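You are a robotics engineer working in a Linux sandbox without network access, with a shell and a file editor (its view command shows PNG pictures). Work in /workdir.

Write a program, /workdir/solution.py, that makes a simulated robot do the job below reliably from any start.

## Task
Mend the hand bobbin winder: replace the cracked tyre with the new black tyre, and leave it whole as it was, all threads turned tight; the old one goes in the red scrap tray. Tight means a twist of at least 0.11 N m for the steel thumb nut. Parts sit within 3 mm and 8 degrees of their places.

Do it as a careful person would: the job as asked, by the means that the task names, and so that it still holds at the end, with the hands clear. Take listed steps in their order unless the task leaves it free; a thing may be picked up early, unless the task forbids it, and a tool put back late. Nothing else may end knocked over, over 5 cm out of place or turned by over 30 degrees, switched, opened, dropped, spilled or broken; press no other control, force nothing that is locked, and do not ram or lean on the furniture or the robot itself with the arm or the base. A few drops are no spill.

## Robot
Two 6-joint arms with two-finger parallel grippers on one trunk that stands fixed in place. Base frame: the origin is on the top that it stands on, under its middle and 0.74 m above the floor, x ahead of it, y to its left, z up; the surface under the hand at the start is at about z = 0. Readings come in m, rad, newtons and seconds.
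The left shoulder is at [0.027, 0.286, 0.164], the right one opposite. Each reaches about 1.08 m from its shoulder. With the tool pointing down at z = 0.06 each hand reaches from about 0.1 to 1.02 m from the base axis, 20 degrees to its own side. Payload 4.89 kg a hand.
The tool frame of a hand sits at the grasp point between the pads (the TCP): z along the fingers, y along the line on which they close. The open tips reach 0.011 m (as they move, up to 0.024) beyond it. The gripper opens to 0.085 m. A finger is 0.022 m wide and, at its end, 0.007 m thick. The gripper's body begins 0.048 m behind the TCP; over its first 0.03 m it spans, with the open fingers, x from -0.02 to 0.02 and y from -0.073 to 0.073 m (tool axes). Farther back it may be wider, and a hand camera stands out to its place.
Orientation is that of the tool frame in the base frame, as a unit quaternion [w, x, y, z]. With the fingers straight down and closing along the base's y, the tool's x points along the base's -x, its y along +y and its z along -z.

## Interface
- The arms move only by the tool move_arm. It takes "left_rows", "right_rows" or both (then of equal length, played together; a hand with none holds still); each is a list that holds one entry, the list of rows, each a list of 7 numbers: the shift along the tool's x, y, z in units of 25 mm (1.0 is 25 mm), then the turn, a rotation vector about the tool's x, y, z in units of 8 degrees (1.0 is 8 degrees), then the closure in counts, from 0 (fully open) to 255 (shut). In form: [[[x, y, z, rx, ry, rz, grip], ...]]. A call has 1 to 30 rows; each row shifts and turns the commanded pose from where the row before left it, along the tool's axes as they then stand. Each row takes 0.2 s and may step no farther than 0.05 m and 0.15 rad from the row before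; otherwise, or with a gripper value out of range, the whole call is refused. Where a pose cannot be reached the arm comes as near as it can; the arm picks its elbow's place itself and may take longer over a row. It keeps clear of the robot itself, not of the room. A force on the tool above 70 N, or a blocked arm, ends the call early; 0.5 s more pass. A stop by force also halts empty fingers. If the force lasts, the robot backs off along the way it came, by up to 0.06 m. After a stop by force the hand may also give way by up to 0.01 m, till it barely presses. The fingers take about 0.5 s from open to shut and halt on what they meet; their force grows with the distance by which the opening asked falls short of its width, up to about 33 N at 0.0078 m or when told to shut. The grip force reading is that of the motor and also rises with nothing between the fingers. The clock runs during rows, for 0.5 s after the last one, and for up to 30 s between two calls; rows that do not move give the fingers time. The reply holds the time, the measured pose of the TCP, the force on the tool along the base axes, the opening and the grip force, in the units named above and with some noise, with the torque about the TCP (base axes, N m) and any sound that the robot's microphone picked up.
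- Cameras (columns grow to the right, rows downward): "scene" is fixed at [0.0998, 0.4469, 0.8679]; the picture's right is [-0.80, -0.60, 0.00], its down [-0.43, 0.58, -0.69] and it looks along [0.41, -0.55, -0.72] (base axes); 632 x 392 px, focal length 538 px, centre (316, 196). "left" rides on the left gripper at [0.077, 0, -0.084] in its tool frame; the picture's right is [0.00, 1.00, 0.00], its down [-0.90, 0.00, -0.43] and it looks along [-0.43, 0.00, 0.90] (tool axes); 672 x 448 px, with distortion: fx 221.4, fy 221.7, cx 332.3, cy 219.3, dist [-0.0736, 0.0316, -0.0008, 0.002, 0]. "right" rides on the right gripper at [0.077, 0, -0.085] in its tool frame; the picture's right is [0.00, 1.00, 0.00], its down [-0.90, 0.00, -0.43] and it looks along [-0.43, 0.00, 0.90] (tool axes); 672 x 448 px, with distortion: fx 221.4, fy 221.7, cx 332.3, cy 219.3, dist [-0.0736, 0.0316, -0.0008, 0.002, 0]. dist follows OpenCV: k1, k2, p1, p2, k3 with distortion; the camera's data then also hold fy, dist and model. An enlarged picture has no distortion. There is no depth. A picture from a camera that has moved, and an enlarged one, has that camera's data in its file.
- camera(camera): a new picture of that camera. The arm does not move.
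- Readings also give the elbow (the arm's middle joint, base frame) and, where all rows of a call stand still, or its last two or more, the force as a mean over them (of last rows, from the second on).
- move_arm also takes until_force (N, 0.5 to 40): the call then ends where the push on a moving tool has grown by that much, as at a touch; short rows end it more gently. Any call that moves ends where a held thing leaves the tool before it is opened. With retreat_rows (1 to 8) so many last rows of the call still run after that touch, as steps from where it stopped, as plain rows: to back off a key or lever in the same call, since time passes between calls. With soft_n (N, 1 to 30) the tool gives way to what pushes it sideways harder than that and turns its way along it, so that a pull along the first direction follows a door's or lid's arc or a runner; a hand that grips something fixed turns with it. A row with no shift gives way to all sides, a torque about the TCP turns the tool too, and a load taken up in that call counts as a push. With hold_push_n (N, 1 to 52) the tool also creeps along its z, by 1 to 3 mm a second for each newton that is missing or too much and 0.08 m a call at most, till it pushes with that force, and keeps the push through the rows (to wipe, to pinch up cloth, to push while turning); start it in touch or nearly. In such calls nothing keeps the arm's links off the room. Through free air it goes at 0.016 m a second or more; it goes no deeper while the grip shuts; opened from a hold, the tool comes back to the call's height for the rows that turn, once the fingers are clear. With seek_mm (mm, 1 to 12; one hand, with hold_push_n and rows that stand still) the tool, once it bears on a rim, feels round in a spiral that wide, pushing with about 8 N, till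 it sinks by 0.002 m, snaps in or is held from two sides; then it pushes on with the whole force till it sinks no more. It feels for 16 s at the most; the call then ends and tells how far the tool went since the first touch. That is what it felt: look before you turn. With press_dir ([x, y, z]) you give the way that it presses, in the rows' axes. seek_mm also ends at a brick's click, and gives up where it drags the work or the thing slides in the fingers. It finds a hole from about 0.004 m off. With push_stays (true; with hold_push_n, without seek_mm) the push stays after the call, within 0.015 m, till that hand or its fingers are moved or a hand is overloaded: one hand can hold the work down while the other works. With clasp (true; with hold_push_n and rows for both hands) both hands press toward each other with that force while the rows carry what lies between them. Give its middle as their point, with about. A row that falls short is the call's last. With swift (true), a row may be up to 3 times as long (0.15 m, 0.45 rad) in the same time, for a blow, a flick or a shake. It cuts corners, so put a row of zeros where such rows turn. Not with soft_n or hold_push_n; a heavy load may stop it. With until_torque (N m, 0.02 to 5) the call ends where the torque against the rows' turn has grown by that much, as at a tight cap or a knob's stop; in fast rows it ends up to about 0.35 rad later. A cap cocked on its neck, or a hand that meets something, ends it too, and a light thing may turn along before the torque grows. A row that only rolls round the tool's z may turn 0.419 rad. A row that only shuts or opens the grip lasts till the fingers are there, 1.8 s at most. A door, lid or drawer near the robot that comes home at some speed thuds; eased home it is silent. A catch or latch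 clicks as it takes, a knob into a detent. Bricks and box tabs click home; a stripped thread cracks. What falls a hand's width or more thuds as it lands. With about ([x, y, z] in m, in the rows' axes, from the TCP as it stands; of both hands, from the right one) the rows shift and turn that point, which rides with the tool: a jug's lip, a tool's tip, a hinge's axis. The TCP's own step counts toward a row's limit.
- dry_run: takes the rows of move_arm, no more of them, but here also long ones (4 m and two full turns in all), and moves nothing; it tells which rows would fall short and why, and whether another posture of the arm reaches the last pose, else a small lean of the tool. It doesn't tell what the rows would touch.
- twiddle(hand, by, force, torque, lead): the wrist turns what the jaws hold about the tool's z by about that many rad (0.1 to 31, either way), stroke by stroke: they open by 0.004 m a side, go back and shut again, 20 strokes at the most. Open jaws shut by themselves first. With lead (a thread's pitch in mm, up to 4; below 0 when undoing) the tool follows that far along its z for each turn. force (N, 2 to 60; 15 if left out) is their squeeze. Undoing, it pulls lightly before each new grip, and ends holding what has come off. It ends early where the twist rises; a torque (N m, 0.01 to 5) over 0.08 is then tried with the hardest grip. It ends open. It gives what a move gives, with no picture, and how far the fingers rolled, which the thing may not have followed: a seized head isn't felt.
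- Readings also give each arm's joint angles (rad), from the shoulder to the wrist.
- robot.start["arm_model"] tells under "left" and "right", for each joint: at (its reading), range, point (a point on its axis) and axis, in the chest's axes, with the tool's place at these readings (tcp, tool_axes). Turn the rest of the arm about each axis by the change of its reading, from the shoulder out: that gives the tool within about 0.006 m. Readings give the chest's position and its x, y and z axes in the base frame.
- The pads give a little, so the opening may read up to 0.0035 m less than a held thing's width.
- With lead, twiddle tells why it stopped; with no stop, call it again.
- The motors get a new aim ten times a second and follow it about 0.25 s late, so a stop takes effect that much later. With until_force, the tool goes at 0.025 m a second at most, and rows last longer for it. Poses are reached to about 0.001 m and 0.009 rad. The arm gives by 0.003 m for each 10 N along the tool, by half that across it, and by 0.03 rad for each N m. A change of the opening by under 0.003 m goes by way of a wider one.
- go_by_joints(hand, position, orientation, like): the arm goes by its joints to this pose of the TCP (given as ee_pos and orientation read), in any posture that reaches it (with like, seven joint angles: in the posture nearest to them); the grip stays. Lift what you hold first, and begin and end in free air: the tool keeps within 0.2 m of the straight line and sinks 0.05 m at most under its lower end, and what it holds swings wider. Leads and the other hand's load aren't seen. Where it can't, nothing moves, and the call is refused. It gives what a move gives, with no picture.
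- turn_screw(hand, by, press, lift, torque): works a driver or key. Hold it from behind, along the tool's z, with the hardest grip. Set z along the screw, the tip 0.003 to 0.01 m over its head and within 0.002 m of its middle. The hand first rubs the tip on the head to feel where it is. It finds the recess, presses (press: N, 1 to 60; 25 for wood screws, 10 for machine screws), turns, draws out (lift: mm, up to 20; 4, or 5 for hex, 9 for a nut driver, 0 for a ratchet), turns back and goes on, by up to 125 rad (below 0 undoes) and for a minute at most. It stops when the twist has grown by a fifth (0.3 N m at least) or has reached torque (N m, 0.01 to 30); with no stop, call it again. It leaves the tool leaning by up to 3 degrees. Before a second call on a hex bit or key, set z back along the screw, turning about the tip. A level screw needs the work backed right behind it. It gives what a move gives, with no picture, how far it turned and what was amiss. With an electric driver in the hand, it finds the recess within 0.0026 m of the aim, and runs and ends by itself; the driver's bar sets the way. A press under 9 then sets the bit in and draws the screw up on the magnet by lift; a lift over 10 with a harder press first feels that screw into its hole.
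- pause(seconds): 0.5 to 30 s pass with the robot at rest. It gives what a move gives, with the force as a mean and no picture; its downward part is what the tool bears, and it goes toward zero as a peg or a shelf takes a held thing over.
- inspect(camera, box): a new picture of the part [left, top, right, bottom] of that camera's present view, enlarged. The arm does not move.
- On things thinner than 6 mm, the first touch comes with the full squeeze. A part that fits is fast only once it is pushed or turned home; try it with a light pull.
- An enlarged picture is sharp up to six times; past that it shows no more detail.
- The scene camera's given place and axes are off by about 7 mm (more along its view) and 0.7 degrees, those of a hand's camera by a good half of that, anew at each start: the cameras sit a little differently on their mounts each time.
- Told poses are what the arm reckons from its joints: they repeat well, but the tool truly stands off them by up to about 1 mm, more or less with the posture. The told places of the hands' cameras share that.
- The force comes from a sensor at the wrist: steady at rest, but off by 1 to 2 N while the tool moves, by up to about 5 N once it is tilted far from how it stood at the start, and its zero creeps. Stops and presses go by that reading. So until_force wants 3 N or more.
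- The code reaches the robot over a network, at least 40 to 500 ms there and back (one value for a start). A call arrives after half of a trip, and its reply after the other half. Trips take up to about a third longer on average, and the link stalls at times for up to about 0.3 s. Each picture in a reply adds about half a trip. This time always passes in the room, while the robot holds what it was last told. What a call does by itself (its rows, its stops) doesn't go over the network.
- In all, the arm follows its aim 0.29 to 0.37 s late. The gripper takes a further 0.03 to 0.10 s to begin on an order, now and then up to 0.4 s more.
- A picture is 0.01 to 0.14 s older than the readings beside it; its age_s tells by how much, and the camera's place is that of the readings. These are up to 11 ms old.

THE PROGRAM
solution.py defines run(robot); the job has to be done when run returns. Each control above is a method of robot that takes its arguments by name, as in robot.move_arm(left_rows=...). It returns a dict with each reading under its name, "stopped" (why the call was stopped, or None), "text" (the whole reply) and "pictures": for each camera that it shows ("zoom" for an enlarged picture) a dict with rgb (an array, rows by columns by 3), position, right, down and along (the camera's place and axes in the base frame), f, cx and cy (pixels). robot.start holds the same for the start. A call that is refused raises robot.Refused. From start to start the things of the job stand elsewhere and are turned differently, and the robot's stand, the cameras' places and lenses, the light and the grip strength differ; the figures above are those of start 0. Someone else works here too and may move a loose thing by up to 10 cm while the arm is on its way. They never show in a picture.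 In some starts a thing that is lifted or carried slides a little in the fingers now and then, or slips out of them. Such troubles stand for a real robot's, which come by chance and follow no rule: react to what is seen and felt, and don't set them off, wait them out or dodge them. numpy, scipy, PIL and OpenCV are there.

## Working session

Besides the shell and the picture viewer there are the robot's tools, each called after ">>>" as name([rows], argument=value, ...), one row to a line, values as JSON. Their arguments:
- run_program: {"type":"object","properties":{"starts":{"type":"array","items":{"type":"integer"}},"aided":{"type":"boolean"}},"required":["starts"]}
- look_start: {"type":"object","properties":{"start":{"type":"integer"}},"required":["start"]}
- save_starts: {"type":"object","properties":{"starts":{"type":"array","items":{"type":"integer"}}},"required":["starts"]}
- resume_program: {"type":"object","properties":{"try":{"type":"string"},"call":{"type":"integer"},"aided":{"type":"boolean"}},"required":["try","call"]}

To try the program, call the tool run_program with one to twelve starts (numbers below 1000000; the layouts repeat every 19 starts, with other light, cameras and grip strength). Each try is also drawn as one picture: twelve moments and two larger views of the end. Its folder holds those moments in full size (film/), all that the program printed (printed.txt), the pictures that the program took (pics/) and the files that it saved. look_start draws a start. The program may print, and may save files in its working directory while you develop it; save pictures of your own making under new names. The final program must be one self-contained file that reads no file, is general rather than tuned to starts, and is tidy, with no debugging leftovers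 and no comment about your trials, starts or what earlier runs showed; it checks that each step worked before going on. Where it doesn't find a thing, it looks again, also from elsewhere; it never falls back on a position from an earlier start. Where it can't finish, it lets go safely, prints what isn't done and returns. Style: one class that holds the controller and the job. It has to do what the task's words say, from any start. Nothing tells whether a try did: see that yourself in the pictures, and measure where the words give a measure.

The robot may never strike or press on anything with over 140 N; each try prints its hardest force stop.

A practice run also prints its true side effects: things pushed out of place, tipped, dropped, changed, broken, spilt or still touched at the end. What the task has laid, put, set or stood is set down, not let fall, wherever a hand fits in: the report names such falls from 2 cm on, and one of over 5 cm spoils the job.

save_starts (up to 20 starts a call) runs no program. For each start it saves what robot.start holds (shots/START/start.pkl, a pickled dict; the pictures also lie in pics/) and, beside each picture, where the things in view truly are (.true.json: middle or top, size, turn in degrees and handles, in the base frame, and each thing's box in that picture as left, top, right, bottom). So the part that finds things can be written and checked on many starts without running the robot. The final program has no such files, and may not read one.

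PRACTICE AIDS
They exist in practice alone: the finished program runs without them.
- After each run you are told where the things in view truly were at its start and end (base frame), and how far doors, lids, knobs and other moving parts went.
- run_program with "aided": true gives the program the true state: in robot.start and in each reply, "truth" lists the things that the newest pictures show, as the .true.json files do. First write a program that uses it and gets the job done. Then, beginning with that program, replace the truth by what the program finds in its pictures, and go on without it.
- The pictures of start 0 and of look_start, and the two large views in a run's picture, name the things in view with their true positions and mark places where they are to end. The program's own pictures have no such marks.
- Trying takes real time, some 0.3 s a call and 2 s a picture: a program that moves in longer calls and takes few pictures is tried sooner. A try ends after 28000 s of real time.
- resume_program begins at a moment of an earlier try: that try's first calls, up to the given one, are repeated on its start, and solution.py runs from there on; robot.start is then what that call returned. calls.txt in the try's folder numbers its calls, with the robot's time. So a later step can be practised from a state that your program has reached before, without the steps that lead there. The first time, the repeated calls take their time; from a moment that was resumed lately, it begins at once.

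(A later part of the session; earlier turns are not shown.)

```bash
cd /workdir && sed -n 1,430p core.py
```

```text
"""Mend the hand bobbin winder: swap its cracked tyre for the new black one.

The right hand does the work and sees with its own camera; the left one waits aside.
All parts are rings, and are found by fitting their round edges to enlarged pictures.
A part's place is that of the middle of its top; for a tilted part, where that would be
if it were turned level about its middle.
"""
from collections import namedtuple
from contextlib import suppress
from functools import lru_cache
from types import SimpleNamespace

import cv2
import numpy as np
from scipy.optimize import least_squares
from scipy.spatial.transform import Rotation

MM = 0.001
UP = np.array([0.0, 0.0, 1.0])

# width, height: the part's size.  thickness: height of its widest portion.
# seat: depth of its top under the tight nut's top.  bore: radius of its hole.
# hold: how far beyond the TCP its top lies in the fingers.
# tint: log(red / green) and log(blue / green) of its top.
# edges: arcs round its axis as (radius in mm, depth under the top in mm,
# first and last angle in degrees with 0 toward the camera, weight).
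Part = namedtuple("Part", "name width height thickness seat bore hold tint mottled edges")
NEUTRAL, TEAL, BRASS = (-0.04, 0.06), (-0.35, 0.06), (0.0, -0.3)
TINTS = (NEUTRAL, TEAL, BRASS, (0.4, 0.03), (-0.2, -0.06))  # the last two are the winder's
NUT = Part("thumb nut", *np.array([23.6, 14, 10, 0, 2.7, 14]) * MM, NEUTRAL, False,
           ((2.73, 0.0, 0, 360, 1.2), (10.9, 0.0, 0, 360, 1.0),
            (11.6, 1.1, -100, 100, 0.4), (11.6, 9.0, -70, 70, 0.3)))
BOBBIN = Part("bobbin", *np.array([20.3, 11.5, 11.5, 14.5, 3.6, 14.5]) * MM, TEAL, False,
              ((10.1, 0.0, 0, 360, 1.0), (3.6, 0.0, 0, 360, 0.6),
               (3.05, 0.5, 0, 360, 0.4), (10.15, 11.5, -75, 75, 0.5)))
FLANGE = Part("flange", *np.array([25.5, 8, 8, 26, 4.1, 17]) * MM, BRASS, False,
              ((12.4, 0.0, 0, 360, 1.0), (4.1, 0.0, 0, 360, 0.8),
               (13.0, 0.6, -90, 90, 0.4), (13.0, 7.4, -75, 75, 0.5)))
OLD_TYRE = Part("cracked tyre", *np.array([31.5, 10, 10, 35, 9, 15]) * MM, NEUTRAL, True,
                ((16.0, 0.8, 90, 270, 1.0), (16.0, 9.2, -75, 75, 1.0),
                 (8.0, 1.0, -80, 80, 0.4), (9.0, 0.0, 0, 360, 0.3)))
NEW_TYRE = OLD_TYRE._replace(name="new tyre", mottled=False)
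# The pulley is held by its hub. It is meant to stay on, but a cocked tyre can take it along.
PULLEY = Part("pulley", *np.array([14.5, 15, 11, 34.2, 3.1, 14.5]) * MM, BRASS, False,
              ((7.0, 0.2, -140, 140, 0.8), (3.05, 0.2, -110, 110, 0.3),
               (13.0, 11.3, -110, 110, 0.7)))

# The nut alone has two different faces: these are its edges when it lies anyhow.
NUT_OVER = ((2.75, 0.0, 0, 360, 0.7), (11.0, 0.0, 0, 360, 0.3),
            (12.0, 0.8, 0, 360, 0.7), (12.0, 9.5, -75, 75, 0.4))
NUT_UNDER = ((3.0, -3.5, 0, 360, 0.7), (7.0, -4.0, 0, 360, 0.5), (7.0, 0.0, -80, 80, 0.3),
             (11.8, 0.5, 0, 360, 0.8), (12.0, 9.5, -75, 75, 0.4),
             (7.0, (-4.0, 0.0), -88, -88, 0.08), (7.0, (-4.0, 0.0), 88, 88, 0.08))

# What stays on the winder; depths count from the tight nut's top.
TIP_EDGES = ((1.5, 3.0, 0, 360, 0.5), (2.5, 4.0, 90, 270, 0.4))
FOOT_EDGES = ((6.5, 51.3, -130, 130, 1.0), (3.0, (40, 50), -88, -88, 0.2), (3.0, (40, 50), 88, 88, 0.2))
TIP_DEPTH = 3 * MM
# Pulley, spindle, axle cap and crank knob as (way from the spindle, depth, radius).
FIXTURES = np.array([(0, 45, 13), (0, 3, 5), (66, 15, 12), (99, 7, 10)]) * MM
NUT_OVER_BOARD = 70.5 * MM
NUT_RISE = 6 * MM            # from tight to where the nut leaves its thread
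PITCH = 0.8                  # mm
TIGHT = 0.2                  # N m; well over the twist asked for, well under what strips
WHEEL_RADIUS = 50 * MM
WHEEL_TO_SPINDLE = 66.3 * MM
BASE_SIZE, WHEEL_OFF_MIDDLE = (0.19, 0.115), 0.03
TRAY_SIZE = (0.11, 0.09)
BOARD_THICKNESS = 9 * MM
BASE_TOP, WHEEL_DISH, TRAY_FLOOR, TRAY_RIM = 19 * MM, 33 * MM, 4 * MM, 22 * MM  # over the board
LEAFLET_SLOPE = 1.35         # it leans back from the board's far edge

FINGER_REACH = 23.8 * MM     # of the shut fingers beyond the TCP
FINGER_WIDTH = 22 * MM
UPPER_ARM, FOREARM, WRIST_LINK, HAND_LENGTH = 0.425, 0.392, 0.1, 0.242
WRIST_OFFSET = 0.134         # how far the hand hangs to the left of the arm's plane
ELBOW_ROOM = 0.555           # right of the board's middle; beyond that comes the wall
WRIST_ROOM = 0.09            # from the wrist's joints down to the leaflet
LEANS = (0.0, 0.27, -0.27, 0.55, -0.55, 0.8)  # a negative lean lowers the camera
SHUT, WIDE = 255, 0.09       # a closure, and a gap that opens the fingers fully
CARRY = 35 * MM              # height of the TCP over the nut when the hand travels
LEFT_REST = (np.array([0.42, 0.15, 0.85]), -0.4, -1.5)  # keeps its shoulder clear of the board
SURVEY_HEIGHT, SURVEY_LEAN = 0.38, 0.12
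SURVEY_PLACES = ((0.33, -0.08), (0.33, 0.1), (0.35, -0.25), (0.45, -0.08))

# Charts are rasters of the table seen from above: rows run along x, columns along y.
CELL = 2 * MM
CHART_CORNER = np.array([0.0, -0.8])
CHART_SHAPE = (400, 800)
CHART_POINTS = np.stack(np.indices(CHART_SHAPE), -1) * CELL + CHART_CORNER

# Least edge support: of a thing that is there, of one that surely lies flat, of a fitted pose.
SEEN, FLAT, POSED = 0.22, 0.47, 0.28
TRIES = 5
KNOCKS = 3                   # so many hard stops end the work


def unit(vector):
    return vector / np.linalg.norm(vector)


def heading(angle):
    return np.array([np.cos(angle), np.sin(angle), 0.0])


def wrap(angle, near=0.0):
    return near + (angle - near + np.pi) % (2 * np.pi) - np.pi


def at_height(point, z):
    return np.array([point[0], point[1], z])


def grid(*lines):
    return np.stack(np.meshgrid(*lines), -1).reshape(-1, len(lines))


def square(reach, step):
    """Level offsets that fill a square."""
    line = np.arange(-round(reach / step), round(reach / step) + 1) * step
    return grid(line, line, [0.0])


# ---- The hand's geometry

def hand_axes(yaw, lean=0.0):
    """The tool's axes: fingers down, its camera looking along the yaw, its tips leant back."""
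    return Rotation.from_euler("ZY", [yaw, lean]).as_matrix() @ np.diag([-1.0, 1.0, -1.0])


@lru_cache
def hand_points(span):
    """Points on the body, wrist and camera of the hand, and on its fingers as they shut to a span."""
    finger = grid((-11, 0, 11), np.array([2, 6, 10, 14]) + span / 2 / MM, (22, 5, -12))
    return np.vstack([finger, finger * (1, -1, 1), grid((-20, 20), range(-72, 73, 12), [-48]),
                      grid((-45, 45), range(-36, 37, 12), (-85, -130, -220)),
                      grid([100], range(-24, 25, 12), [-75])]) * MM


def sag(part, axis):
    """How much farther a tilted part reaches down from its middle than a level one."""
    return part.width / 2 * np.hypot(axis[0], axis[1]) + part.thickness / 2 * (abs(axis[2]) - 1)


def grasp_point(part, top, axis, yaw, lean):
    """Where the TCP stands when the fingers hold a part, their lower corners off the floor."""
    corner = max(FINGER_WIDTH / 2 * abs(np.sin(lean)) - sag(part, axis), 0.0)
    tips = top - (FINGER_REACH - part.hold) * UP + corner * (UP - np.sign(lean) * heading(yaw))
    return tips - FINGER_REACH * hand_axes(yaw, lean)[:, 2]


def grasp_kind(part, axis, yaw, lean):
    """A grasp's awkwardness, the fingers' span in it, and the lean that then levels the part.

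    It goes across the rim, or else across the faces, which only serves to move the part.
    """
    tilt = np.arctan2(axis @ heading(yaw), axis[2])
    askew = (axis @ heading(yaw + np.pi / 2)) ** 2
    if askew < 0.5:
        return 2 * askew + 0.3 * abs(lean - tilt), part.width, lean - tilt
    return 2.5 - 2 * askew + 0.3 * abs(lean), part.height, lean


# ---- Fitting edges to pictures

def project(view, points):
    ray = (points - view.eye) @ view.axes
    depth = np.maximum(ray[..., 2], MM)
    x, y = ray[..., 0] / depth, ray[..., 1] / depth
    if view.dist is not None:
        k1, k2, p1, p2, k3 = view.dist
        r2 = x * x + y * y
        gain = 1 + r2 * (k1 + r2 * (k2 + r2 * k3))
        x, y = (x * gain + 2 * p1 * x * y + p2 * (r2 + 2 * x * x),
                y * gain + p1 * (r2 + 2 * y * y) + 2 * p2 * x * y)
    return np.stack([view.fx * x + view.cx, view.fy * y + view.cy], -1)


def pixels_per_metre(view, point):
    return view.fx / max((point - view.eye) @ view.axes[:, 2], 0.03)


def sample(view, image, points):
    """The image's values at a two-dimensional array of points in the room."""
    return cv2.remap(image, project(view, points).astype(np.float32), None, cv2.INTER_LINEAR)


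def edge_tensor(view, blur):
    """Direction of the picture's colour edges, scaled so that faint ones count too."""
    sigma = round(max(blur, 0.8), 1)
    if sigma not in view.tensors:
        smooth = cv2.GaussianBlur(view.colour, (0, 0), sigma)
        gx = cv2.Sobel(smooth, -1, 1, 0, scale=sigma / 8)
        gy = cv2.Sobel(smooth, -1, 0, 1, scale=sigma / 8)
        tensor = np.dstack([(gx * gx).mean(2), (gx * gy).mean(2), (gy * gy).mean(2)])
        disc = cv2.getStructuringElement(cv2.MORPH_ELLIPSE, (2 * int(2 * sigma) + 1,) * 2)
        peak = cv2.dilate(np.sqrt(tensor[..., 0] + tensor[..., 2]), disc)
        peak = cv2.GaussianBlur(peak, (0, 0), sigma)
        view.tensors[sigma] = tensor / ((peak + 0.03) ** 2)[..., None]
    return view.tensors[sigma]


def lowered(edges, depth):
    return tuple((r, d + depth / MM, *rest) for r, d, *rest in edges)


def outline(edges, axis, to_eye):
    """Points along the edges (from the middle of the top), their tangents and weights.

    An edge with two depths and one angle is the straight side of a drum.
    """
    front = unit(to_eye - axis * (to_eye @ axis))
    side = np.cross(axis, front)
    points, tangents, weights = [], [], []
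    for radius, depth, first, last, weight in edges:
        count = max(int((last - first) / 7.5), 6)
        share = (np.arange(count)[:, None] + 0.5) / count
        angle = np.radians(first + share * (last - first))
        cos, sin = np.cos(angle), np.sin(angle)
        depths = depth if first < last else depth[0] + share * (depth[1] - depth[0])
        points.append((radius * (cos * front + sin * side) - depths * axis) * MM)
        tangents.append(cos * side - sin * front if first < last else np.tile(axis, (count, 1)))
        weights.append(np.full(count, weight / count))
    return np.vstack(points), np.vstack(tangents), np.concatenate(weights)


def support(view, edges, tops, blur=0.2 * MM, axis=UP):
    """How well the picture bears out these edges (1 at best) for each of some nearby places."""
    tops = np.atleast_2d(tops)
    middle = tops.mean(0)
    points, tangents, weights = outline(edges, axis, view.eye - middle)
    run = project(view, middle + points + tangents * 0.1 * MM) - project(view, middle + points)
    length = np.linalg.norm(run, axis=1) + 1e-9
    u, v = np.float32(run / length[:, None]).T
    tensor = sample(view, edge_tensor(view, blur * pixels_per_metre(view, middle)),
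                    tops[:, None] + points)
    across = tensor[..., 0] * (v * v) - tensor[..., 1] * (2 * u * v) + tensor[..., 2] * (u * u)
    along = tensor[..., 0] + tensor[..., 2] - across
    strength = np.sqrt(np.maximum(across, 0)) - np.sqrt(np.maximum(along, 0))
    return strength @ (weights * length) / (weights @ length)


def fit(view, edges, guess, reach, depth=0.0, axis=UP):
    """The place near the guess (so far sideways, so far along the view) that fits best."""
    top = guess
    stages = ((reach, 0.6 * MM, depth, 4 * MM, 0.45 * MM),
              (0.9 * MM, 0.15 * MM, min(depth, 4 * MM), MM, 0.2 * MM),
              (0.16 * MM, 0.04 * MM, 0.0, MM, 0.2 * MM))
    for span, step, depth_span, depth_step, blur in stages:
        ray, found = unit(top - view.eye), []
        count = round(depth_span / depth_step)
        for shift in np.arange(-count, count + 1) * depth_step:
            tops = top + shift * ray + square(span, step)
            scores = support(view, edges, tops, blur, axis)
            found.append((scores.max(), tops[scores.argmax()]))
        score, top = max(found, key=lambda pair: pair[0])
    return top, score


def pose_support(views, part, middles, axis, blur):
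    """How well the views bear out a part with this axis, for each of some nearby middles."""
    sides = tuple((part.width / 2 / MM, (0.5, part.thickness / MM - 0.5), angle, angle, 0.2)
                  for angle in (-88, 88))
    total = 0.0
    for view in views:
        from_top = axis @ (view.eye - middles.mean(0)) > 0
        face = axis if from_top else -axis
        edges = part.edges if part != NUT else NUT_OVER if from_top else NUT_UNDER
        total += support(view, edges + sides, middles + face * part.thickness / 2, blur, face)
    return total / len(views)


def polish(views, part, middle, axis, steps):
    """Climb to the best pose nearby; gives its score, middle and axis."""
    for step in np.repeat(steps, 3) * MM:
        one = unit(np.cross(axis, (0.3, 0.5, 0.1))) * step / (7 * MM)
        other = np.cross(axis, one)
        middles, found = middle + grid(*[(-step, 0, step)] * 3), []
        for turned in map(unit, axis + np.array([0 * one, one, -one, other, -other])):
            scores = pose_support(views, part, middles, turned, 0.15 * MM + 0.45 * step)
            found.append((scores.max(), middles[scores.argmax()], turned))
        score, middle, axis = max(found, key=lambda pose: pose[0])
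    return score, middle, axis


def fit_pose(views, part, guess, reach, vacant):
    """The score, middle and axis of a part that lies anyhow at a vacant place near the guess."""
    heights = np.arange(0.995, -1 if part == NUT else 0, -0.01)
    axes = [z * UP + np.sqrt(1 - z * z) * heading(2.4 * k) for k, z in enumerate(heights)]
    middles, found = guess + square(reach, 1.5 * MM), []
    for view in views[:2]:
        for axis in axes:
            scores = pose_support([view], part, middles, axis, 0.8 * MM)
            for _ in range(2):
                middle = middles[scores.argmax()]
                scores[np.linalg.norm(middles - middle, axis=1) < 8 * MM] = -1
                line = middle + np.arange(-30, 31, 1.5)[:, None] * MM * unit(view.eye - middle)
                in_depth = pose_support(views, part, line, axis, 0.8 * MM)
                if vacant(line[in_depth.argmax()]):
                    found.append((in_depth.max(), line[in_depth.argmax()], axis))
    found.sort(key=lambda pose: -pose[0])
    found = [polish(views, part, middle, axis, (1, 0.5)) for _, middle, axis in found[:12]]
    _, middle, axis = max((pose for pose in found if vacant(pose[1])),
                          key=lambda pose: pose[0], default=(0.0, guess, UP))
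    score, middle, axis = max((polish(views, part, middle, way, (0.5, 0.3)) for way in (axis, -axis)),
                              key=lambda pose: pose[0])
    return score * vacant(middle), middle, -axis if axis[2] < 0 and part != NUT else axis


# ---- Charts

def chart(view, z):
    """The picture's colours laid out on a surface of this height."""
    return sample(view, view.colour, np.dstack([CHART_POINTS, np.full(CHART_SHAPE, z)]))


def cell_of(points):
    cells = np.rint((np.asarray(points)[..., :2] - CHART_CORNER) / CELL).astype(int)
    cells = np.clip(cells, 0, np.array(CHART_SHAPE) - 1)
    return cells[..., 0], cells[..., 1]


def paint_disc(raster, middle, radius, value):
    row, column = cell_of(middle)
    cv2.circle(raster, (int(column), int(row)), round(radius / CELL), float(value), -1)


def paint_box(raster, middle, angle, size, value):
    along, across = heading(angle) * size[0] / 2, heading(angle + np.pi / 2) * size[1] / 2
    corners = [middle + along + across, middle + along - across,
               middle - along - across, middle - along + across]
    cv2.fillConvexPoly(raster, np.int32(cell_of(corners)[::-1]).T.copy(), float(value))


def boxes(mask):
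    """The boxes round a chart's patches, with the share of each that its hull fills."""
    for contour in cv2.findContours(np.uint8(mask), cv2.RETR_EXTERNAL, cv2.CHAIN_APPROX_SIMPLE)[0]:
        hull = cv2.convexHull(contour)
        corners = cv2.boxPoints(cv2.minAreaRect(hull))[:, ::-1] * CELL + CHART_CORNER
        short, long = sorted((corners[1] - corners[0], corners[2] - corners[1]), key=np.linalg.norm)
        size = np.linalg.norm([long, short], axis=1)
        if size[1] > 0.04:
            yield SimpleNamespace(middle=at_height(corners.mean(0), 0.0), size=size,
                                  angle=np.arctan2(long[1], long[0]),
                                  fill=cv2.contourArea(hull) * CELL ** 2 / size.prod())


def offsets(box, points):
    """How far points lie from a box's middle, along it and across it."""
    sides = np.array([heading(box.angle), heading(box.angle + np.pi / 2)])
    return np.abs((points[..., :2] - box.middle[:2]) @ sides[:, :2].T)


class WinderRepair:
    """Controller and job. A step that cannot be done raises RuntimeError."""

    def __init__(self, robot):
        self.robot = robot
        self.reading = robot.start
        self.closure = {"left": 0, "right": 0}
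        self.grasp = None            # the part that the fingers are round, and how it sits there
        self.balked = []             # yaws at which the part in question could not be taken
        self.knocks = 0

        picture, (tcp, axes) = robot.start["pictures"]["right"], self.pose()
        self.lens = picture
        self.lens_place = axes.T @ (np.array(picture["position"]) - tcp)
        self.lens_axes = axes.T @ np.array([picture["right"], picture["down"], picture["along"]]).T
        self.mount = np.zeros(6)     # the camera's true shift and turn from where it is told to be
        self.shoulder = (np.array(robot.start["chest position"])
                         + robot.start["arm_model"]["right"]["point"][0])
        self.white = None            # colour of the plain table, which carries the light's cast

        self.spindle = None          # where the tight nut's top belongs
        self.rise = 0.0              # how far over that it was last felt
        self.facing = None           # direction from the spindle to the wheel
        self.board = self.tray = self.overview = None
        self.stack = [PULLEY, OLD_TYRE, FLANGE, BOBBIN, NUT]
        self.places = {}             # where each loose part was last seen
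        self.blocked = []            # places where something stood in a part's way down

    # ---- The arms

    def pose(self, hand="right"):
        w, x, y, z = self.reading[hand + "_orientation"]
        return np.array(self.reading[hand + "_ee_pos"]), Rotation.from_quat([x, y, z, w]).as_matrix()

    @property
    def tcp(self):
        return self.pose()[0]

    def bearing(self, hand="right"):
        """Yaw and lean of the hand; the yaw is counted within the wrist's travel."""
        axes = self.pose(hand)[1]
        yaw = wrap(np.arctan2(-axes[0, 1], axes[1, 1]), self.reading[hand + "_joint angles"][0])
        return yaw, np.arctan2(-axes[:, 2] @ heading(yaw), -axes[2, 2])

    def rows(self, position, yaw=None, lean=None, step=0.03, hand="right"):
        """Rows for a straight way to a pose."""
        start, axes = self.pose(hand)
        before = np.array(self.bearing(hand))
        after = np.array([before[0] if yaw is None else yaw, before[1] if lean is None else lean])
        count = int(max(np.linalg.norm(position - start) / step,
                        np.linalg.norm(after - before) / 0.14)) + 1
        rows = []
        for share in np.arange(1, count + 1) / count:
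            aim = hand_axes(*(before + share * (after - before)))
            shift = axes.T @ (position - start) / count
            turn = Rotation.from_matrix(axes.T @ aim).as_rotvec(degrees=True)
            rows.append([*(shift / 0.025).tolist(), *(turn / 8).tolist(), self.closure[hand]])
            axes = aim
        return rows

    def play(self, rows, hand="right", **options):
        """Play rows; True if nothing stopped them."""
        for first in range(0, len(rows), 30):
            self.reading = self.robot.move_arm(**{hand + "_rows": [rows[first:first + 30]]}, **options)
            reason = self.reading["stopped"] or ""
            if "its limit" in reason or "blocked" in reason:
                self.knocks += 1
                if self.knocks == KNOCKS:
                    raise RuntimeError("the arm keeps running into something")
            if reason:
                return False
        return True

    def move(self, position, yaw=None, lean=None, step=0.03, hand="right"):
        """Go straight through free air; True if the hand got there."""
        rows = self.rows(position, yaw, lean, step, hand)
        done = self.play(rows + [[0] * 6 + [self.closure[hand]]], hand)
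```

```bash
cd /workdir && sed -n 430,830p core.py
```

```text
        done = self.play(rows + [[0] * 6 + [self.closure[hand]]], hand)
        return done and np.linalg.norm(self.pose(hand)[0] - position) < 4 * MM

    def travel(self, position, yaw, lean=0.0):
        """Go to a pose at a height that clears the winder."""
        height = max(position[2], self.carry_z)
        if self.tcp[2] < self.carry_z - 3 * MM and not self.move(at_height(self.tcp, self.carry_z)):
            return False
        return self.move(at_height(position, height), yaw, lean)

    def settle(self, position):
        """Come down to a place in two moves, the second of which mends the first one's error."""
        return self.move(position + 4 * MM * UP) and self.move(position)

    def feel(self, z, step, force):
        """Go straight up or down to a height, but only as far as a touch; True if it got there."""
        return self.play(self.rows(at_height(self.tcp, z), step=step), until_force=force)

    def set_fingers(self, closure):
        if closure != self.closure["right"]:
            self.closure["right"] = closure
            self.play([[0] * 6 + [closure]])

    def open_to(self, gap):
        self.set_fingers(int(np.clip(253 - gap / MM * 2.95, 0, SHUT)))
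        self.grasp = None

    def holds(self):
        """Whether the shut fingers stand as wide as the part that they went round."""
        return (self.grasp is not None and self.closure["right"] == SHUT
                and -3.5 * MM < self.reading["right_finger_gap"] - self.grasp.span < 2 * MM)

    def wrist_middle(self, point):
        """The yaw at the middle of the wrist's travel when the hand is over a point."""
        way = (point - self.shoulder)[:2]
        return np.arctan2(way[1], way[0]) - np.arcsin(min(WRIST_OFFSET / np.linalg.norm(way), 1.0))

    def work_yaw(self):
        """The yaw that keeps both fingers beside the wheel, the camera away from it if it can."""
        middle = self.wrist_middle(self.spindle)
        yaw = wrap(self.facing, middle)
        return yaw if abs(yaw - middle) < 2.6 else wrap(self.facing + np.pi, middle)

    def arm_has_room(self, position, yaw, lean):
        """Whether the elbow stays off the wall and the wrist off the leaflet, at and above a pose."""
        fingers = hand_axes(yaw, lean)[:, 2]
        for z in (position[2], self.carry_z):
            wrist = at_height(position, z) - HAND_LENGTH * fingers
            turn = self.wrist_middle(wrist)
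            left = heading(turn + np.pi / 2)
            joint = wrist - WRIST_LINK * unit(np.cross(fingers, left))
            joints = np.array([wrist, joint, joint - WRIST_OFFSET * left])
            headroom = joints[:, 2] - LEAFLET_SLOPE * self.behind_board(joints)
            out, up = np.array([heading(turn), UP]) @ (joint - self.shoulder)
            span = np.hypot(out, up)
            bend = (UPPER_ARM ** 2 + span ** 2 - FOREARM ** 2) / (2 * UPPER_ARM * span)
            rise = np.arctan2(up, out) + np.arccos(np.clip(bend, -1, 1))
            y = self.shoulder[1] + UPPER_ARM * np.cos(rise) * np.sin(turn)
            self.dbg = joints, headroom
            if y < self.board.middle[1] - ELBOW_ROOM or headroom.min() < WRIST_ROOM:
                return False
        return True

    def in_reach(self, position, yaw, lean):
        if not self.arm_has_room(position, yaw, lean):
            return False
        rows = self.rows(position, yaw, lean, step=1.0)
        return "fall short" not in self.robot.dry_run(right_rows=[rows[:30]])["text"]

    # ---- The camera

    def aim(self, view):
        """Put a view's camera where it truly is."""
        view.eye = view.told_eye + view.told_axes @ self.mount[:3]
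        view.axes = view.told_axes @ Rotation.from_rotvec(self.mount[3:]).as_matrix()
        return view

    def view_of(self, picture):
        return self.aim(SimpleNamespace(
            colour=np.log(picture["rgb"].astype(np.float32) + 12), tensors={}, tcp=self.tcp,
            told_eye=np.array(picture["position"]),
            told_axes=np.array([picture["right"], picture["down"], picture["along"]]).T,
            fx=picture["f"], fy=picture.get("fy", picture["f"]), cx=picture["cx"], cy=picture["cy"],
            dist=picture.get("dist")))

    def look(self):
        return self.view_of(self.robot.camera(camera="right")["pictures"]["right"])

    def zoom(self, point, reach):
        """An enlarged view that shows so much round a point."""
        tcp, axes = self.pose()
        view = self.view_of(self.lens)
        view.told_eye, view.told_axes = tcp + axes @ self.lens_place, axes @ self.lens_axes
        self.aim(view)
        size = np.array(view.colour.shape[1::-1])
        half = np.clip(reach * pixels_per_metre(view, point), 38, size[1] / 2) * size / size[1]
        middle = np.clip(project(view, point), half, size - half)
        box = [int(v) for v in np.concatenate([middle - half, middle + half])]
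        return self.view_of(self.robot.inspect(camera="right", box=box)["pictures"]["zoom"])

    def looks_like(self, part, view, centre, axis=UP):
        """Whether the ring at this place has the part's colour and, if level, its pattern."""
        one = unit(np.cross(axis, (0.3, 0.5, 0.1)))
        ways = [np.cos(angle) * one + np.sin(angle) * np.cross(axis, one)
                for angle in np.radians(np.arange(0, 360, 5))]
        points = centre + np.linspace(part.bore + MM, part.width / 2 - 2 * MM, 5)[:, None, None] * ways
        blur = max(0.3 * MM * pixels_per_metre(view, centre), 0.5)
        colour = sample(view, cv2.GaussianBlur(view.colour, (0, 0), blur), points) - self.white
        tint = np.median((colour - colour[..., 1:2])[..., ::2], (0, 1))
        light = colour.mean(2)
        mottled = np.mean(np.abs(light - np.roll(light, 2, 1))) > 0.1
        self.note("colour", part.name, tint, np.mean(np.abs(light - np.roll(light, 2, 1))))
        if part in (OLD_TYRE, NEW_TYRE) and axis[2] == 1 and mottled != part.mottled:
            return False
        return min(TINTS, key=lambda known: np.linalg.norm(tint - known)) == part.tint

    def note(self, *things):
        pass

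    # ---- The table

    @property
    def board_z(self):
        return self.spindle[2] - NUT_OVER_BOARD

    @property
    def carry_z(self):
        return self.spindle[2] + CARRY

    @property
    def wheel(self):
        return self.spindle + WHEEL_TO_SPINDLE * heading(self.facing)

    def relief(self):
        """A chart of the heights that a part could lie on."""
        heights = np.full(CHART_SHAPE, self.board_z - BOARD_THICKNESS, np.float32)
        paint_box(heights, self.board.middle, self.board.angle, self.board.size, self.board_z)
        for inset, level in ((0.0, TRAY_RIM), (8 * MM, TRAY_FLOOR)):
            paint_box(heights, self.tray.middle, self.tray.angle, np.array(TRAY_SIZE) - inset,
                      self.board_z + level)
        paint_box(heights, self.wheel - WHEEL_OFF_MIDDLE * heading(self.facing), self.facing,
                  BASE_SIZE, self.board_z + BASE_TOP)
        paint_disc(heights, self.wheel, WHEEL_RADIUS, self.board_z + WHEEL_DISH)
        return heights

    def round_things(self, but):
        """Top and radius of each round thing that stands about, but for one part."""
        return ([(self.spindle + way * heading(self.facing) - depth * UP, radius)
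                 for way, depth, radius in FIXTURES]
                + [(self.spindle - part.seat * UP, part.width / 2) for part in self.stack]
                + [(top, part.width / 2) for part, top in self.places.items() if part != but])

    def obstacles(self, but):
        """A chart of the heights of all that stands about, but for one part."""
        heights = self.relief()
        for top, radius in sorted(self.round_things(but), key=lambda thing: thing[0][2]):
            paint_disc(heights, top, radius, top[2])
        return np.maximum(heights, np.float32(LEAFLET_SLOPE * (self.behind_board(CHART_POINTS) - 0.01)))

    def behind_board(self, points):
        return points[..., 0] - self.board.middle[0] - self.board.size[1] / 2

    def beyond_board(self, points):
        """How far points lie outside the board (negative within it)."""
        return (offsets(self.board, points) - self.board.size / 2).max(-1)

    def in_work_area(self, points):
        """Whether points lie where the hand may search without meeting the things round about."""
        return (self.beyond_board(points) < 0.04) & (self.behind_board(points) < -5 * MM)

    def red_things(self, view, z):
        colour = chart(view, z) - self.white
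        red, blue = colour[..., 0] - colour[..., 1], colour[..., 2] - colour[..., 1]
        for least in (0.18, 0.3, 0.12, 0.5):
            mask = np.uint8((red > least) & (np.abs(blue) < 0.2))
            yield from boxes(cv2.morphologyEx(mask, cv2.MORPH_CLOSE, np.ones((3, 3), np.uint8)))

    def spot_tray(self, view):
        for thing in self.red_things(view, self.board_z + TRAY_RIM):
            if thing.fill > 0.92 and np.abs(thing.size - TRAY_SIZE - 0.005).max() < 0.015:
                self.tray = thing
                return True
        return False

    def spot_winder(self, view):
        """Find the red wheel, then the spindle beside it unless the wheel is where it was."""
        nut_z = BOARD_THICKNESS + NUT_OVER_BOARD if self.spindle is None else self.spindle[2]
        for thing in self.red_things(view, nut_z - NUT_OVER_BOARD + WHEEL_DISH):
            if thing.fill > 0.87 or np.abs(thing.size - 2 * WHEEL_RADIUS).max() > 0.012:
                continue
            if self.mount.any() and np.linalg.norm((thing.middle - self.wheel)[:2]) < 0.01:
                return True
            close = self.zoom(at_height(thing.middle, nut_z), 0.095)
            ways = [heading(angle) for angle in np.radians(np.arange(0, 360, 12))]
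            top, score = max((fit(close, self.stack_edges(self.stack),
                                  at_height(thing.middle + WHEEL_TO_SPINDLE * way, nut_z), 9 * MM)
                              for way in ways), key=lambda pair: pair[1])
            self.note("winder", thing.middle, top, score)
            if score > 0.8 * SEEN:
                way = thing.middle - top
                self.spindle, self.facing = top, np.arctan2(way[1], way[0])
                return True
        return False

    def spot_board(self, view):
        """The board is the patch that has the colour found round the winder."""
        colour = cv2.GaussianBlur(chart(view, self.board_z), (0, 0), 1)
        hue = colour - colour.mean(2, keepdims=True)
        ring = self.wheel + 0.135 * np.array([heading(a) for a in np.arange(0, 2 * np.pi, 0.05)])
        alike = np.linalg.norm(hue - np.median(hue[cell_of(ring)], 0), axis=2) < 0.025
        alike = cv2.morphologyEx(np.uint8(alike), cv2.MORPH_OPEN, np.ones((7, 7), np.uint8))
        self.board = max(boxes(alike), key=lambda box: box.size.prod(), default=self.board)
        return self.board is not None

    def clear_the_way(self):
        """Raise both hands, and take the left one out of the right one's way."""
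        for hand in ("left", "right"):
            start = self.pose(hand)[0]
            self.move(at_height(start, max(SURVEY_HEIGHT, start[2])), hand=hand)
        if not self.move(*LEFT_REST, hand="left"):
            raise RuntimeError("the left hand did not get aside")

    def survey(self):
        """Find the winder, the board and the tray from high up; gives the view, or None."""
        self.move(at_height(self.tcp, max(self.tcp[2], 0.12)))
        for place in SURVEY_PLACES:
            self.move(at_height(place, SURVEY_HEIGHT), 0.0, SURVEY_LEAN)
            view = self.look()
            self.white = np.median(view.colour, (0, 1))
            if self.spot_winder(view) and self.spot_board(view) and self.spot_tray(view):
                return view
        return None

    def look_round(self):
        self.open_to(WIDE)
        self.overview = self.survey()
        if self.overview is None:
            raise RuntimeError("the winder, its board and the tray were not all found")

    def touch_nut(self):
        """The height of the nut's top as the shut fingers feel it, or None."""
        self.travel(at_height(self.spindle, self.carry_z), self.work_yaw())
        self.set_fingers(SHUT)
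        touched = not self.feel(self.spindle[2] + FINGER_REACH - 8 * MM, MM, 3.5)
        height = self.tcp[2] - FINGER_REACH
        self.move(at_height(self.spindle, self.carry_z))
        return height if touched else None

    def solve_mount(self, views, pixels, height_known):
        """Fit the camera's mount and the nut's place to sightings; gives the worst miss."""
        height = self.spindle[2]

        def misses(values):
            self.mount, nut = values[:6], values[6:]
            seen = [(project(self.aim(view), nut) - pixel) / pixels_per_metre(view, nut)
                    for view, pixel in zip(views, pixels)]
            return np.concatenate([np.ravel(seen) / (0.1 * MM), self.mount[:3] / (4 * MM),
                                   self.mount[3:] / 0.007,
                                   [(nut[2] - height) / ((0.01 if height_known else 2) * MM)]])

        best = least_squares(misses, np.concatenate([self.mount, self.spindle]), x_scale=MM).x
        self.spindle = best[6:]
        return np.abs(misses(best)[:2 * len(views)]).max() * 0.1 * MM

    def calibrate(self):
        """See the nut from several sides and touch it, to learn how the camera truly sits."""
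        for attempt in range(3):
            self.mount = np.zeros(6)
            if attempt:
                self.look_round()
            self.open_to(0.06)
            middle, work = self.wrist_middle(self.spindle), self.work_yaw()
            views, pixels = [], []
            turn = 1.9 + 0.2 * attempt
            for yaw, height in ((work, 0.1), (middle + turn, 0.04), (middle - turn, 0.04), (work, 0.04)):
                self.move(self.spindle + height * UP, yaw, 0.0)
                view = self.zoom(self.spindle, 0.04)
                top, score = fit(view, NUT.edges, self.spindle, 0.022, 0.016)
                self.note("sighting", top, score)
                if score > SEEN:
                    views.append(view)
                    pixels.append(project(view, top))
                    self.solve_mount(views, pixels, False)
            height = self.touch_nut() if len(views) == 4 else None
            if height is None:
                continue
            self.spindle[2] = height
            self.solve_mount(views, pixels, True)
            pixels = [project(view, fit(view, NUT.edges, self.spindle, 2 * MM)[0]) for view in views]
            miss = self.solve_mount(views, pixels, True)
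            self.note("mount", self.mount / MM, self.spindle, miss / MM)
            if miss < 0.6 * MM:
                self.spot_board(self.aim(self.overview))
                self.spot_tray(self.overview)
                return
        raise RuntimeError("the hand's camera could not be lined up on the nut")

    # ---- The spindle

    def stack_edges(self, stack, rise=0.0):
        """The edges that show of the spindle with these parts on it, the topmost raised so far."""
        if not stack:
            return TIP_EDGES + FOOT_EDGES
        edges = () if NUT in stack else TIP_EDGES
        if len(stack) == 2:
            edges += lowered(PULLEY.edges[:2], PULLEY.seat)
        for part in stack[1:-1]:
            edges += lowered([(r, d, -75, 75, 0.3) for r, d, first, _, _ in part.edges
                              if r > 10 and first < 0], part.seat)
        return edges + lowered(stack[-1].edges, stack[-1].seat - rise)

    def fit_spindle(self, view, stack, reach, rise=0.0):
        """The place and score of the spindle if it bears these parts."""
        top, score = fit(view, self.stack_edges(stack, rise), self.spindle, reach)
        if stack:
            score = min(score, support(view, stack[-1].edges, top - (stack[-1].seat - rise) * UP)[0])
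        self.note("spindle", [p.name for p in stack], top, score, rise / MM)
        return top, score

    def check_spindle(self, part):
        """Look whether the part is seated on the spindle, and keep the stack's list true."""
        others = [other for other in self.stack if other != part]
        rises = (0.0, 2.5 * MM, NUT_RISE - MM) if part == NUT else (0.0,)
        for attempt in range(4):
            if attempt == 2:
                self.survey()
            self.open_to(max(part.width, NUT.width) + 0.012)
            self.travel(at_height(self.spindle, self.carry_z + attempt % 2 * 0.04), self.work_yaw())
            view = self.zoom(self.spindle - 0.02 * UP, 0.04)
            bare_top, bare_score = self.fit_spindle(view, others, 0.015)
            top, score = max((self.fit_spindle(view, others + [part], 0.015, rise) for rise in rises),
                             key=lambda pair: pair[1])
            if score > max(SEEN, bare_score - 0.12):
                self.spindle = top
                if part != NUT or self.gauge_nut():
                    self.stack = others + [part]
                    return True
            if bare_score > SEEN:
                self.spindle = bare_top
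                break
        self.stack = others
        return False

    def gauge_nut(self):
        """Feel how far the nut stands over its seat, then see its place truly; True if it is felt."""
        height = self.touch_nut()
        if height is None or height < self.spindle[2] - 2 * MM:
            return False
        self.rise = height - self.spindle[2]
        self.open_to(NUT.width + 0.012)
        view = self.zoom(self.spindle - 0.02 * UP, 0.04)
        top, score = fit(view, NUT.edges, self.spindle + self.rise * UP, 8 * MM)
        self.note("gauge", top, score, self.rise / MM)
        if score > 0.7 * SEEN:
            self.spindle = top - self.rise * UP
        return True

    # ---- Finding loose parts

    def best_bearing(self, part, top, axis, dislike):
        """The yaw and lean in reach that leave the hand most room round a part, or None."""
        heights = self.obstacles(part)
        padded = cv2.GaussianBlur(cv2.dilate(heights, np.ones((9, 9), np.uint8)), (0, 0), 3)
        options = grid(self.wrist_middle(top) + np.radians(np.arange(-150, 151, 10)), LEANS)
        costs = np.full(len(options), np.inf)
        for index, (yaw, lean) in enumerate(options):
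            point = grasp_point(part, top, axis, yaw, lean)
            if self.arm_has_room(point, yaw, lean):
                span = grasp_kind(part, axis, yaw, lean)[1]
                points = point + hand_points(span) @ hand_axes(yaw, lean).T
                clash, crowding = (np.maximum(level[cell_of(points)] - points[:, 2], 0).sum()
                                   for level in (heights - 2.5 * MM, padded))
                overhang = max(self.beyond_board(points).max(), 0)
                if clash < 0.15:
                    costs[index] = (20 * clash + 0.2 * crowding + 0.2 * overhang + dislike(yaw, lean)
                                    + 0.002 * abs(yaw - self.work_yaw()))
        for _ in range(min(50, np.isfinite(costs).sum())):
            yaw, lean = options[costs.argmin()]
            if self.in_reach(grasp_point(part, top, axis, yaw, lean), yaw, lean):
                self.note("bearing", part.name, top, axis, yaw, lean, costs.min(), dislike(yaw, lean))
                return yaw, lean
            costs[costs.argmin()] = np.inf
            costs += 0.1 * (options[:, 1] == lean) * np.exp(-(options[:, 0] - yaw) ** 2 / 0.3)
        return None

    def go_over(self, part, top, axis, dislike):
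        """Travel to the best pose above a place; True if there is one."""
        bearing = self.best_bearing(part, top, axis, dislike)
        return bearing is not None and self.travel(grasp_point(part, top, axis, *bearing), *bearing)

    def make_ready(self, part, top, axis=UP):
        """Bring the open hand over a part, turned as is best for taking it."""
        arrived = self.go_over(part, top, axis, lambda yaw, lean: (
            grasp_kind(part, axis, yaw, lean)[0]
            + sum(0.5 * np.cos(yaw - other) ** 8 for other in self.balked)))
        self.open_to(grasp_kind(part, axis, *self.bearing())[1] + 0.014)
        return arrived

    def see_part(self, part, guess, reach, least):
        """Look at a loose part from where the hand is; True if it lies flat near the guess."""
        view, relief = self.zoom(guess, reach + 0.02), self.relief()
```

```bash
cd /workdir && sed -n 830,1190p core.py
```

```text
        view, relief = self.zoom(guess, reach + 0.02), self.relief()
        found = []
        for level in np.unique(relief[cell_of(guess + square(reach, 5 * MM))]):
            top, score = fit(view, part.edges, at_height(guess, level + part.height), reach)
            if np.abs(relief[cell_of(top + square(4 * MM, 4 * MM))] - level).min() < MM:
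                found.append((score, top))
        score, top = max(found, key=lambda pair: pair[0], default=(0.0, guess))
        self.note("part", part.name, top, score)
        if score > least and self.looks_like(part, view, top):
            self.places[part] = top
            return True
        return False

    def hover_over(self, part, guess, least):
        """Go over a place, ready to grasp; True if the part is seen lying flat there."""
        for _ in range(3):
            if not (self.make_ready(part, guess) and self.see_part(part, guess, 0.03, least)):
                return False
            if np.linalg.norm(self.places[part] - guess) < 5 * MM:
                return True
            guess = self.places[part]
        return False

    def see_lie(self, part, guess):
        """Look from three sides how a part lies near the guess; gives place and axis, or None."""
        above, views = at_height(guess, self.carry_z - part.hold), []
        self.open_to(0.045)
        for wanted in self.wrist_middle(guess) + np.array([-0.8, 0.8, 2.4]):
            if not self.go_over(part, above, UP,
                                lambda yaw, lean: 0.05 * abs(yaw - wanted) + 0.3 * abs(lean)):
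                return None
            views.append(self.zoom(guess, 0.05))
        floor = cv2.erode(self.relief(), np.ones((9, 9), np.uint8))
        taken = np.array([top - 5 * MM * UP for top, radius in self.round_things(part) if radius > 8 * MM])

        def vacant(middle):
            return (middle[2] > floor[cell_of(middle)] + 2 * MM and self.in_work_area(middle)
                    and np.linalg.norm(taken - middle, axis=1).min() > 7 * MM)

        score, middle, axis = fit_pose(views, part, guess, 0.03, vacant)
        top = middle + part.thickness / 2 * UP
        ring = (top, UP) if axis[2] > 0.99 else (middle, axis)
        agreeing = [view for view in views if self.looks_like(part, view, *ring)]
        weakest = min(pose_support([view], part, middle[None], axis, 0.3 * MM)[0] for view in views)
        self.note("lie", part.name, middle, axis, score, weakest, len(agreeing))
        return (top, axis) if score > POSED and weakest > SEEN and len(agreeing) > 1 else None

    def changes(self, part):
        """Yields the places where something stands out that was not there at first."""
        self.open_to(WIDE)
        self.travel(self.overview.tcp, 0.0, SURVEY_LEAN)
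        view = self.look()
        self.spot_tray(view)
        surface = self.relief() + 8 * MM
        change = np.abs(chart(view, surface) - chart(self.overview, surface)).max(2)
        for top, radius in self.round_things(part) + [(self.spindle, NUT.width / 2)]:
            parallax = (top - view.eye) * (top[2] - surface[cell_of(top)]) / (view.eye[2] - top[2])
            paint_disc(change, top + parallax, radius + 4 * MM, 0)
        change = np.minimum(change, 0.4)
        change = cv2.GaussianBlur(change, (0, 0), 3) - cv2.GaussianBlur(change, (0, 0), 10)
        change *= self.in_work_area(CHART_POINTS)
        for _ in range(5):
            cell = np.unravel_index(change.argmax(), CHART_SHAPE)
            place = at_height(CHART_POINTS[cell], surface[cell])
            self.note("change", place, change[cell])
            if change[cell] < 0.05:
                return
            paint_disc(change, place, 0.025, 0)
            yield place

    def sightings(self, part, middle, reach):
        """The likeliest places of a flat part within a wide view, with their scores."""
        view, relief, found = self.zoom(middle, reach + 0.01), self.relief(), []
        for tile in middle + square(reach, 0.04):
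            tops = tile + square(0.02, MM)
            tops[:, 2] = relief[cell_of(tops)] + part.height
            pixel = project(view, tops.mean(0))
            if np.all(pixel > -40) and np.all(pixel < np.array(view.colour.shape[1::-1]) + 40):
                scores = support(view, part.edges, tops, 0.7 * MM) * self.in_work_area(tops)
                found.append((scores.max(), tops[scores.argmax()]))
        return found

    def scan(self, part, shift, least, tried):
        """Search the board from high up, so far along it; yields new places worth a close look."""
        along = heading(self.board.angle)
        stand = self.board.middle + shift * along
        stand[0] = max(stand[0] + 0.05, SURVEY_PLACES[0][0])
        self.open_to(WIDE)
        self.travel(at_height(stand, SURVEY_HEIGHT - 0.04), 0.0, SURVEY_LEAN)
        found = []
        for tile in (-0.25, 0.0, 0.25):
            found += self.sightings(part, at_height(self.board.middle + tile * along, self.board_z), 0.16)
        found.sort(key=lambda pair: -pair[0])
        self.note("sightings", part.name, [(round(s, 2), t.round(3)) for s, t in found[:4]])
        for score, top in found[:8]:
            if score > least and np.linalg.norm((np.array(tried) - top)[:, :2], axis=1).min() > 0.018:
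                tried.append(top)
                yield top

    def likely_places(self, part):
        """Yields the places to look for a loose part, the likeliest first."""
        if part in self.places:
            yield self.places.pop(part)
        tried = [top for top, _ in self.round_things(part)]
        yield from self.scan(part, 0.0, 0.9 * FLAT, tried)
        if NUT not in self.stack:    # the work has begun, so the part may have fallen
            yield from self.changes(part)
            yield self.spindle - 0.02 * UP
        for shift in (0.12, -0.12):
            yield from self.scan(part, shift, 0.6 * SEEN, tried)

    def find(self, part):
        """Bring the hand over a loose part, searching for it and laying it flat if need be."""
        for _ in range(2 * TRIES):
            for guess in self.likely_places(part):
                if self.hover_over(part, guess, FLAT):
                    return
                lie = self.see_lie(part, guess)
                if lie is not None:
                    break
            else:
                raise RuntimeError(f"the {part.name} was not found within reach")
            top, axis = lie
            if (axis[2] > 0.99 and self.hover_over(part, top, SEEN)
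                    and abs(self.places[part][2] - top[2]) < 4 * MM):
                return
            self.places[part] = top
            if self.make_ready(part, top, axis) and self.lift(part, top, axis):
                self.lay_down_held()
        raise RuntimeError(f"the {part.name} could not be laid flat")

    # ---- Handling parts

    def reach_round(self, part, top, axis=UP):
        """Feel down round a part with open fingers; True if they got deep enough."""
        yaw, lean = self.bearing()
        point = grasp_point(part, top, axis, yaw, lean)
        if not self.settle(at_height(point, self.carry_z - 3 * MM)):
            return False
        self.feel(point[2], 4 * MM, 5)
        tcp, axes = self.pose()
        _, span, level = grasp_kind(part, axis, yaw, lean)
        self.grasp = SimpleNamespace(part=part, span=span, level=level, awry=axis[2] < 1,
                                     top=axes.T @ (top - tcp) * (1, 0, 1))
        self.note("round", part.name, (tcp - point) / MM, span, level)
        return tcp[2] < point[2] + 4 * MM + (sag(part, axis) if span != part.width else 0.0)

    def twiddle(self, **options):
        """Turn the nut between the fingers until the wrist has a reason to stop; gives that."""
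        self.closure["right"] = None
        for _ in range(6):
            self.reading = self.robot.twiddle(hand="right", force=30, **options)
            reason = self.reading["stopped"] or ""
            if reason:
                break
        if "still held" in reason:
            self.set_fingers(SHUT)
        else:
            self.open_to(NUT.width + 0.012)
        return reason

    def lift(self, part, top, axis=UP):
        """Take the part that the hand is over, unscrewing it if need be; True if it is held."""
        if self.reach_round(part, top, axis):
            if part == NUT and part in self.stack:
                self.twiddle(by=-31, lead=-PITCH)
            else:
                self.set_fingers(SHUT)
        if self.holds() and self.feel(self.carry_z + sag(part, axis), 5 * MM, 10) and self.holds():
            self.stack = [other for other in self.stack if other != part]
            self.places.pop(part, None)
            self.balked = []
            return True
        self.balked.append(self.bearing()[0])
        self.open_to(grasp_kind(part, axis, *self.bearing())[1] + 0.014)
        return False

    def fetch(self, part):
        """Get a part into the fingers, from the spindle or from where it lies; True if held."""
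        if self.holds():
            return True
        if part not in self.places and self.check_spindle(part):
            return self.lift(part, self.spindle + (self.rise if part == NUT else -part.seat) * UP)
        self.find(part)
        return self.lift(part, self.places[part])

    def free_spot(self, part):
        """A place on the board near the spindle with room all round."""
        free = np.uint8(self.obstacles(part) < self.board_z + 3 * MM)
        for spot in self.blocked:
            paint_disc(free, spot, 0.02, 0)
        spots = at_height(self.spindle, self.board_z) + square(0.2, 0.01)
        room = np.minimum(cv2.distanceTransform(free, cv2.DIST_L2, 5)[cell_of(spots)] * CELL,
                          -self.beyond_board(spots) - 0.02)
        near = spots - self.spindle + 0.1 * heading(self.facing)
        cost = np.linalg.norm(near[:, :2], axis=1) + 10 * np.maximum(0.05 - room, 0)
        ranked = spots[np.argsort(cost)[:200:5]]
        return next((spot for spot in ranked if self.in_reach(spot + 0.02 * UP, self.work_yaw(), 0.0)),
                    ranked[0])

    def set_down(self, spot):
        """Stand the held part on a place and let go; True if it is seen lying flat there."""
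        part, level = self.grasp.part, self.grasp.level
        top, slack = spot + part.height * UP, 0.02 if self.grasp.awry else 8 * MM
        if not (self.go_over(part, top, UP, lambda yaw, lean: abs(lean - level)) and self.holds()):
            return False
        point = grasp_point(part, top, UP, *self.bearing())
        if self.feel(point[2] + slack + 5 * MM, 5 * MM, 6):
            self.feel(point[2] - 0.012, 2 * MM, 3.5)
        self.note("set down", part.name, (self.tcp - point) / MM)
        if self.holds() and self.tcp[2] > point[2] + slack:
            self.blocked.append(spot)
            return False
        self.open_to(part.width + 0.012)
        self.places[part] = top
        self.move(at_height(self.tcp, point[2] + 0.04))
        return self.see_part(part, top, 0.012, SEEN)

    def lay_down_held(self):
        """If a part is still in the fingers, stand it on the board, or else right where it is."""
        for _ in range(TRIES):
            if self.holds():
                self.set_down(self.free_spot(self.grasp.part))
        if self.holds():
            self.feel(self.board_z, 3 * MM, 4)
            self.open_to(self.grasp.span + 0.012)

    def lay_aside(self, part):
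        for _ in range(TRIES):
            if self.fetch(part) and self.set_down(self.free_spot(part)):
                return
        raise RuntimeError(f"the {part.name} could not be laid aside")

    def in_tray(self, part):
        """Whether the part was last seen on the tray's floor."""
        return np.all(offsets(self.tray, self.places[part]) < (np.array(TRAY_SIZE) - part.width) / 2)

    def find_tray(self):
        """Look at the tray from close by, and survey the table if it is not where it was."""
        self.travel(at_height(self.tray.middle + 0.055 * heading(0.0), self.carry_z), 0.0)
        if not self.spot_tray(self.look()) and self.survey() is None:
            raise RuntimeError("the tray was not found again")

    def scrap(self, part):
        for _ in range(TRIES):
            if self.fetch(part):
                self.find_tray()
                spot = at_height(self.tray.middle, self.board_z + TRAY_FLOOR)
                if self.holds() and self.set_down(spot) and self.in_tray(part):
                    return
        raise RuntimeError(f"the {part.name} could not be laid in the tray")

    def see_in_hand(self, view):
        """The held part's offset from the TCP, or None if it has slid or tipped in the fingers."""
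        tcp, axes = self.pose()
        expected = tcp + axes @ self.grasp.top
        found = []
        for tilt in np.radians((0, -5, 5, -10, 10, -17, 17)):
            axis = -axes @ [np.sin(tilt), 0.0, np.cos(tilt)]
            found.append((*fit(view, self.grasp.part.edges, expected, 4 * MM, axis=axis), tilt))
        _, score, tilt = max(found, key=lambda item: item[1] - 0.2 * abs(item[2]))
        level = found[0][0]
        self.note("in hand", self.grasp.part.name, self.grasp.top / MM, axes.T @ (level - expected) / MM, np.degrees(tilt), np.array([f[1] for f in found]))
        if score < 0.7 * SEEN or abs(tilt) > 0.1 or np.linalg.norm(level - expected) > 2 * MM:
            return None
        return level - tcp

    def thread_on(self, part):
        """Lower the held part over the spindle; True if it went down to where it belongs."""
        yaw = self.work_yaw()
        beside = self.spindle + (CARRY + 8 * MM) * UP + 0.015 * heading(yaw)
        if abs(self.grasp.level) > 0.1 or not (self.travel(beside, yaw) and self.holds()):
            return False
        view = self.zoom(self.spindle, 0.042)
        offset = self.see_in_hand(view)
        top, score = self.fit_spindle(view, self.stack, 8 * MM)
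        if score < SEEN or offset is None:
            return False
        self.spindle = top
        aim = top - offset
        if part == NEW_TYRE:
            aim -= 0.3 * MM * heading(self.facing)
        seated = aim[2] - part.seat + (NUT_RISE - MM if part == NUT else 0.0)
        if not self.settle(aim + (part.height - TIP_DEPTH + 2.5 * MM) * UP):
            return False
        # A firm push lets the chamfers centre the part; where it bears on a rim, it feels round.
        for _ in range(3):
            self.feel(seated + 1.5 * MM, 1.5 * MM, 10)
            self.note("pushed", part.name, (self.tcp - at_height(aim, seated)) / MM)
            if self.tcp[2] < seated + 2.5 * MM or not self.holds():
                break
            self.play([[0] * 6 + [SHUT]] * 5, hold_push_n=8, seek_mm=2.5)
            if self.tcp[2] < seated + 2.5 * MM or not self.holds():
                break
        else:
            return False
        self.feel(seated - 2 * MM, MM, 3.5)
        self.note("threaded", part.name, (self.tcp - at_height(aim, seated)) / MM)
        return True

    def put_on(self, part):
        for _ in range(TRIES + 2):
            if not self.fetch(part):
                continue
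            if not self.thread_on(part):
                self.lay_down_held()
            if part in self.places and self.stack == [PULLEY] and not self.check_spindle(PULLEY):
                self.put_on(PULLEY)
            elif self.check_spindle(part):
                return
        raise RuntimeError(f"the {part.name} could not be put on the spindle")

    def tighten(self):
        """Turn the nut down until the twist has risen and it is felt to sit on the bobbin."""
        for _ in range(TRIES):
            if NUT not in self.stack:
                self.put_on(NUT)
            twisted = (self.reach_round(NUT, self.spindle + self.rise * UP)
                       and "torque asked for" in self.twiddle(by=31, lead=PITCH, torque=TIGHT))
            if self.check_spindle(NUT) and twisted:
                if self.rise < 1.5 * MM:
                    return
                self.lay_aside(NUT)  # it bound too high up, so it is started afresh
        raise RuntimeError("the nut did not come tight")

    # ---- The job

    def withdraw(self):
        """Set down what is held and take the hand up and clear."""
        self.lay_down_held()
        if self.tcp[2] < 0.25 and self.spindle is not None:
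            self.travel(at_height(self.spindle, 0.25), self.work_yaw())

    def run(self):
        steps = [("take the left hand aside", self.clear_the_way),
                 ("find the winder and the tray", self.look_round),
                 ("line up the camera", self.calibrate),
                 ("find the new tyre", lambda: self.find(NEW_TYRE)),
                 ("take off the nut", lambda: self.lay_aside(NUT)),
                 ("take off the bobbin", lambda: self.lay_aside(BOBBIN)),
                 ("take off the flange", lambda: self.lay_aside(FLANGE)),
                 ("lay the cracked tyre in the tray", lambda: self.scrap(OLD_TYRE)),
                 ("put on the new tyre", lambda: self.put_on(NEW_TYRE)),
                 ("put back the flange", lambda: self.put_on(FLANGE)),
                 ("put back the bobbin", lambda: self.put_on(BOBBIN)),
                 ("put back the nut", lambda: self.put_on(NUT)),
                 ("tighten the nut", self.tighten),
                 ("take the hand clear", self.withdraw)]
        try:
            while steps:
                steps[0][1]()
                steps.pop(0)
            print("The winder is mended.")
        except (RuntimeError, self.robot.Refused) as trouble:
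            print(f"Stopped: {trouble}. Not done: {', '.join(name for name, _ in steps)}.")
            with suppress(RuntimeError, self.robot.Refused):
                self.withdraw()


def run(robot):
    WinderRepair(robot).run()
```

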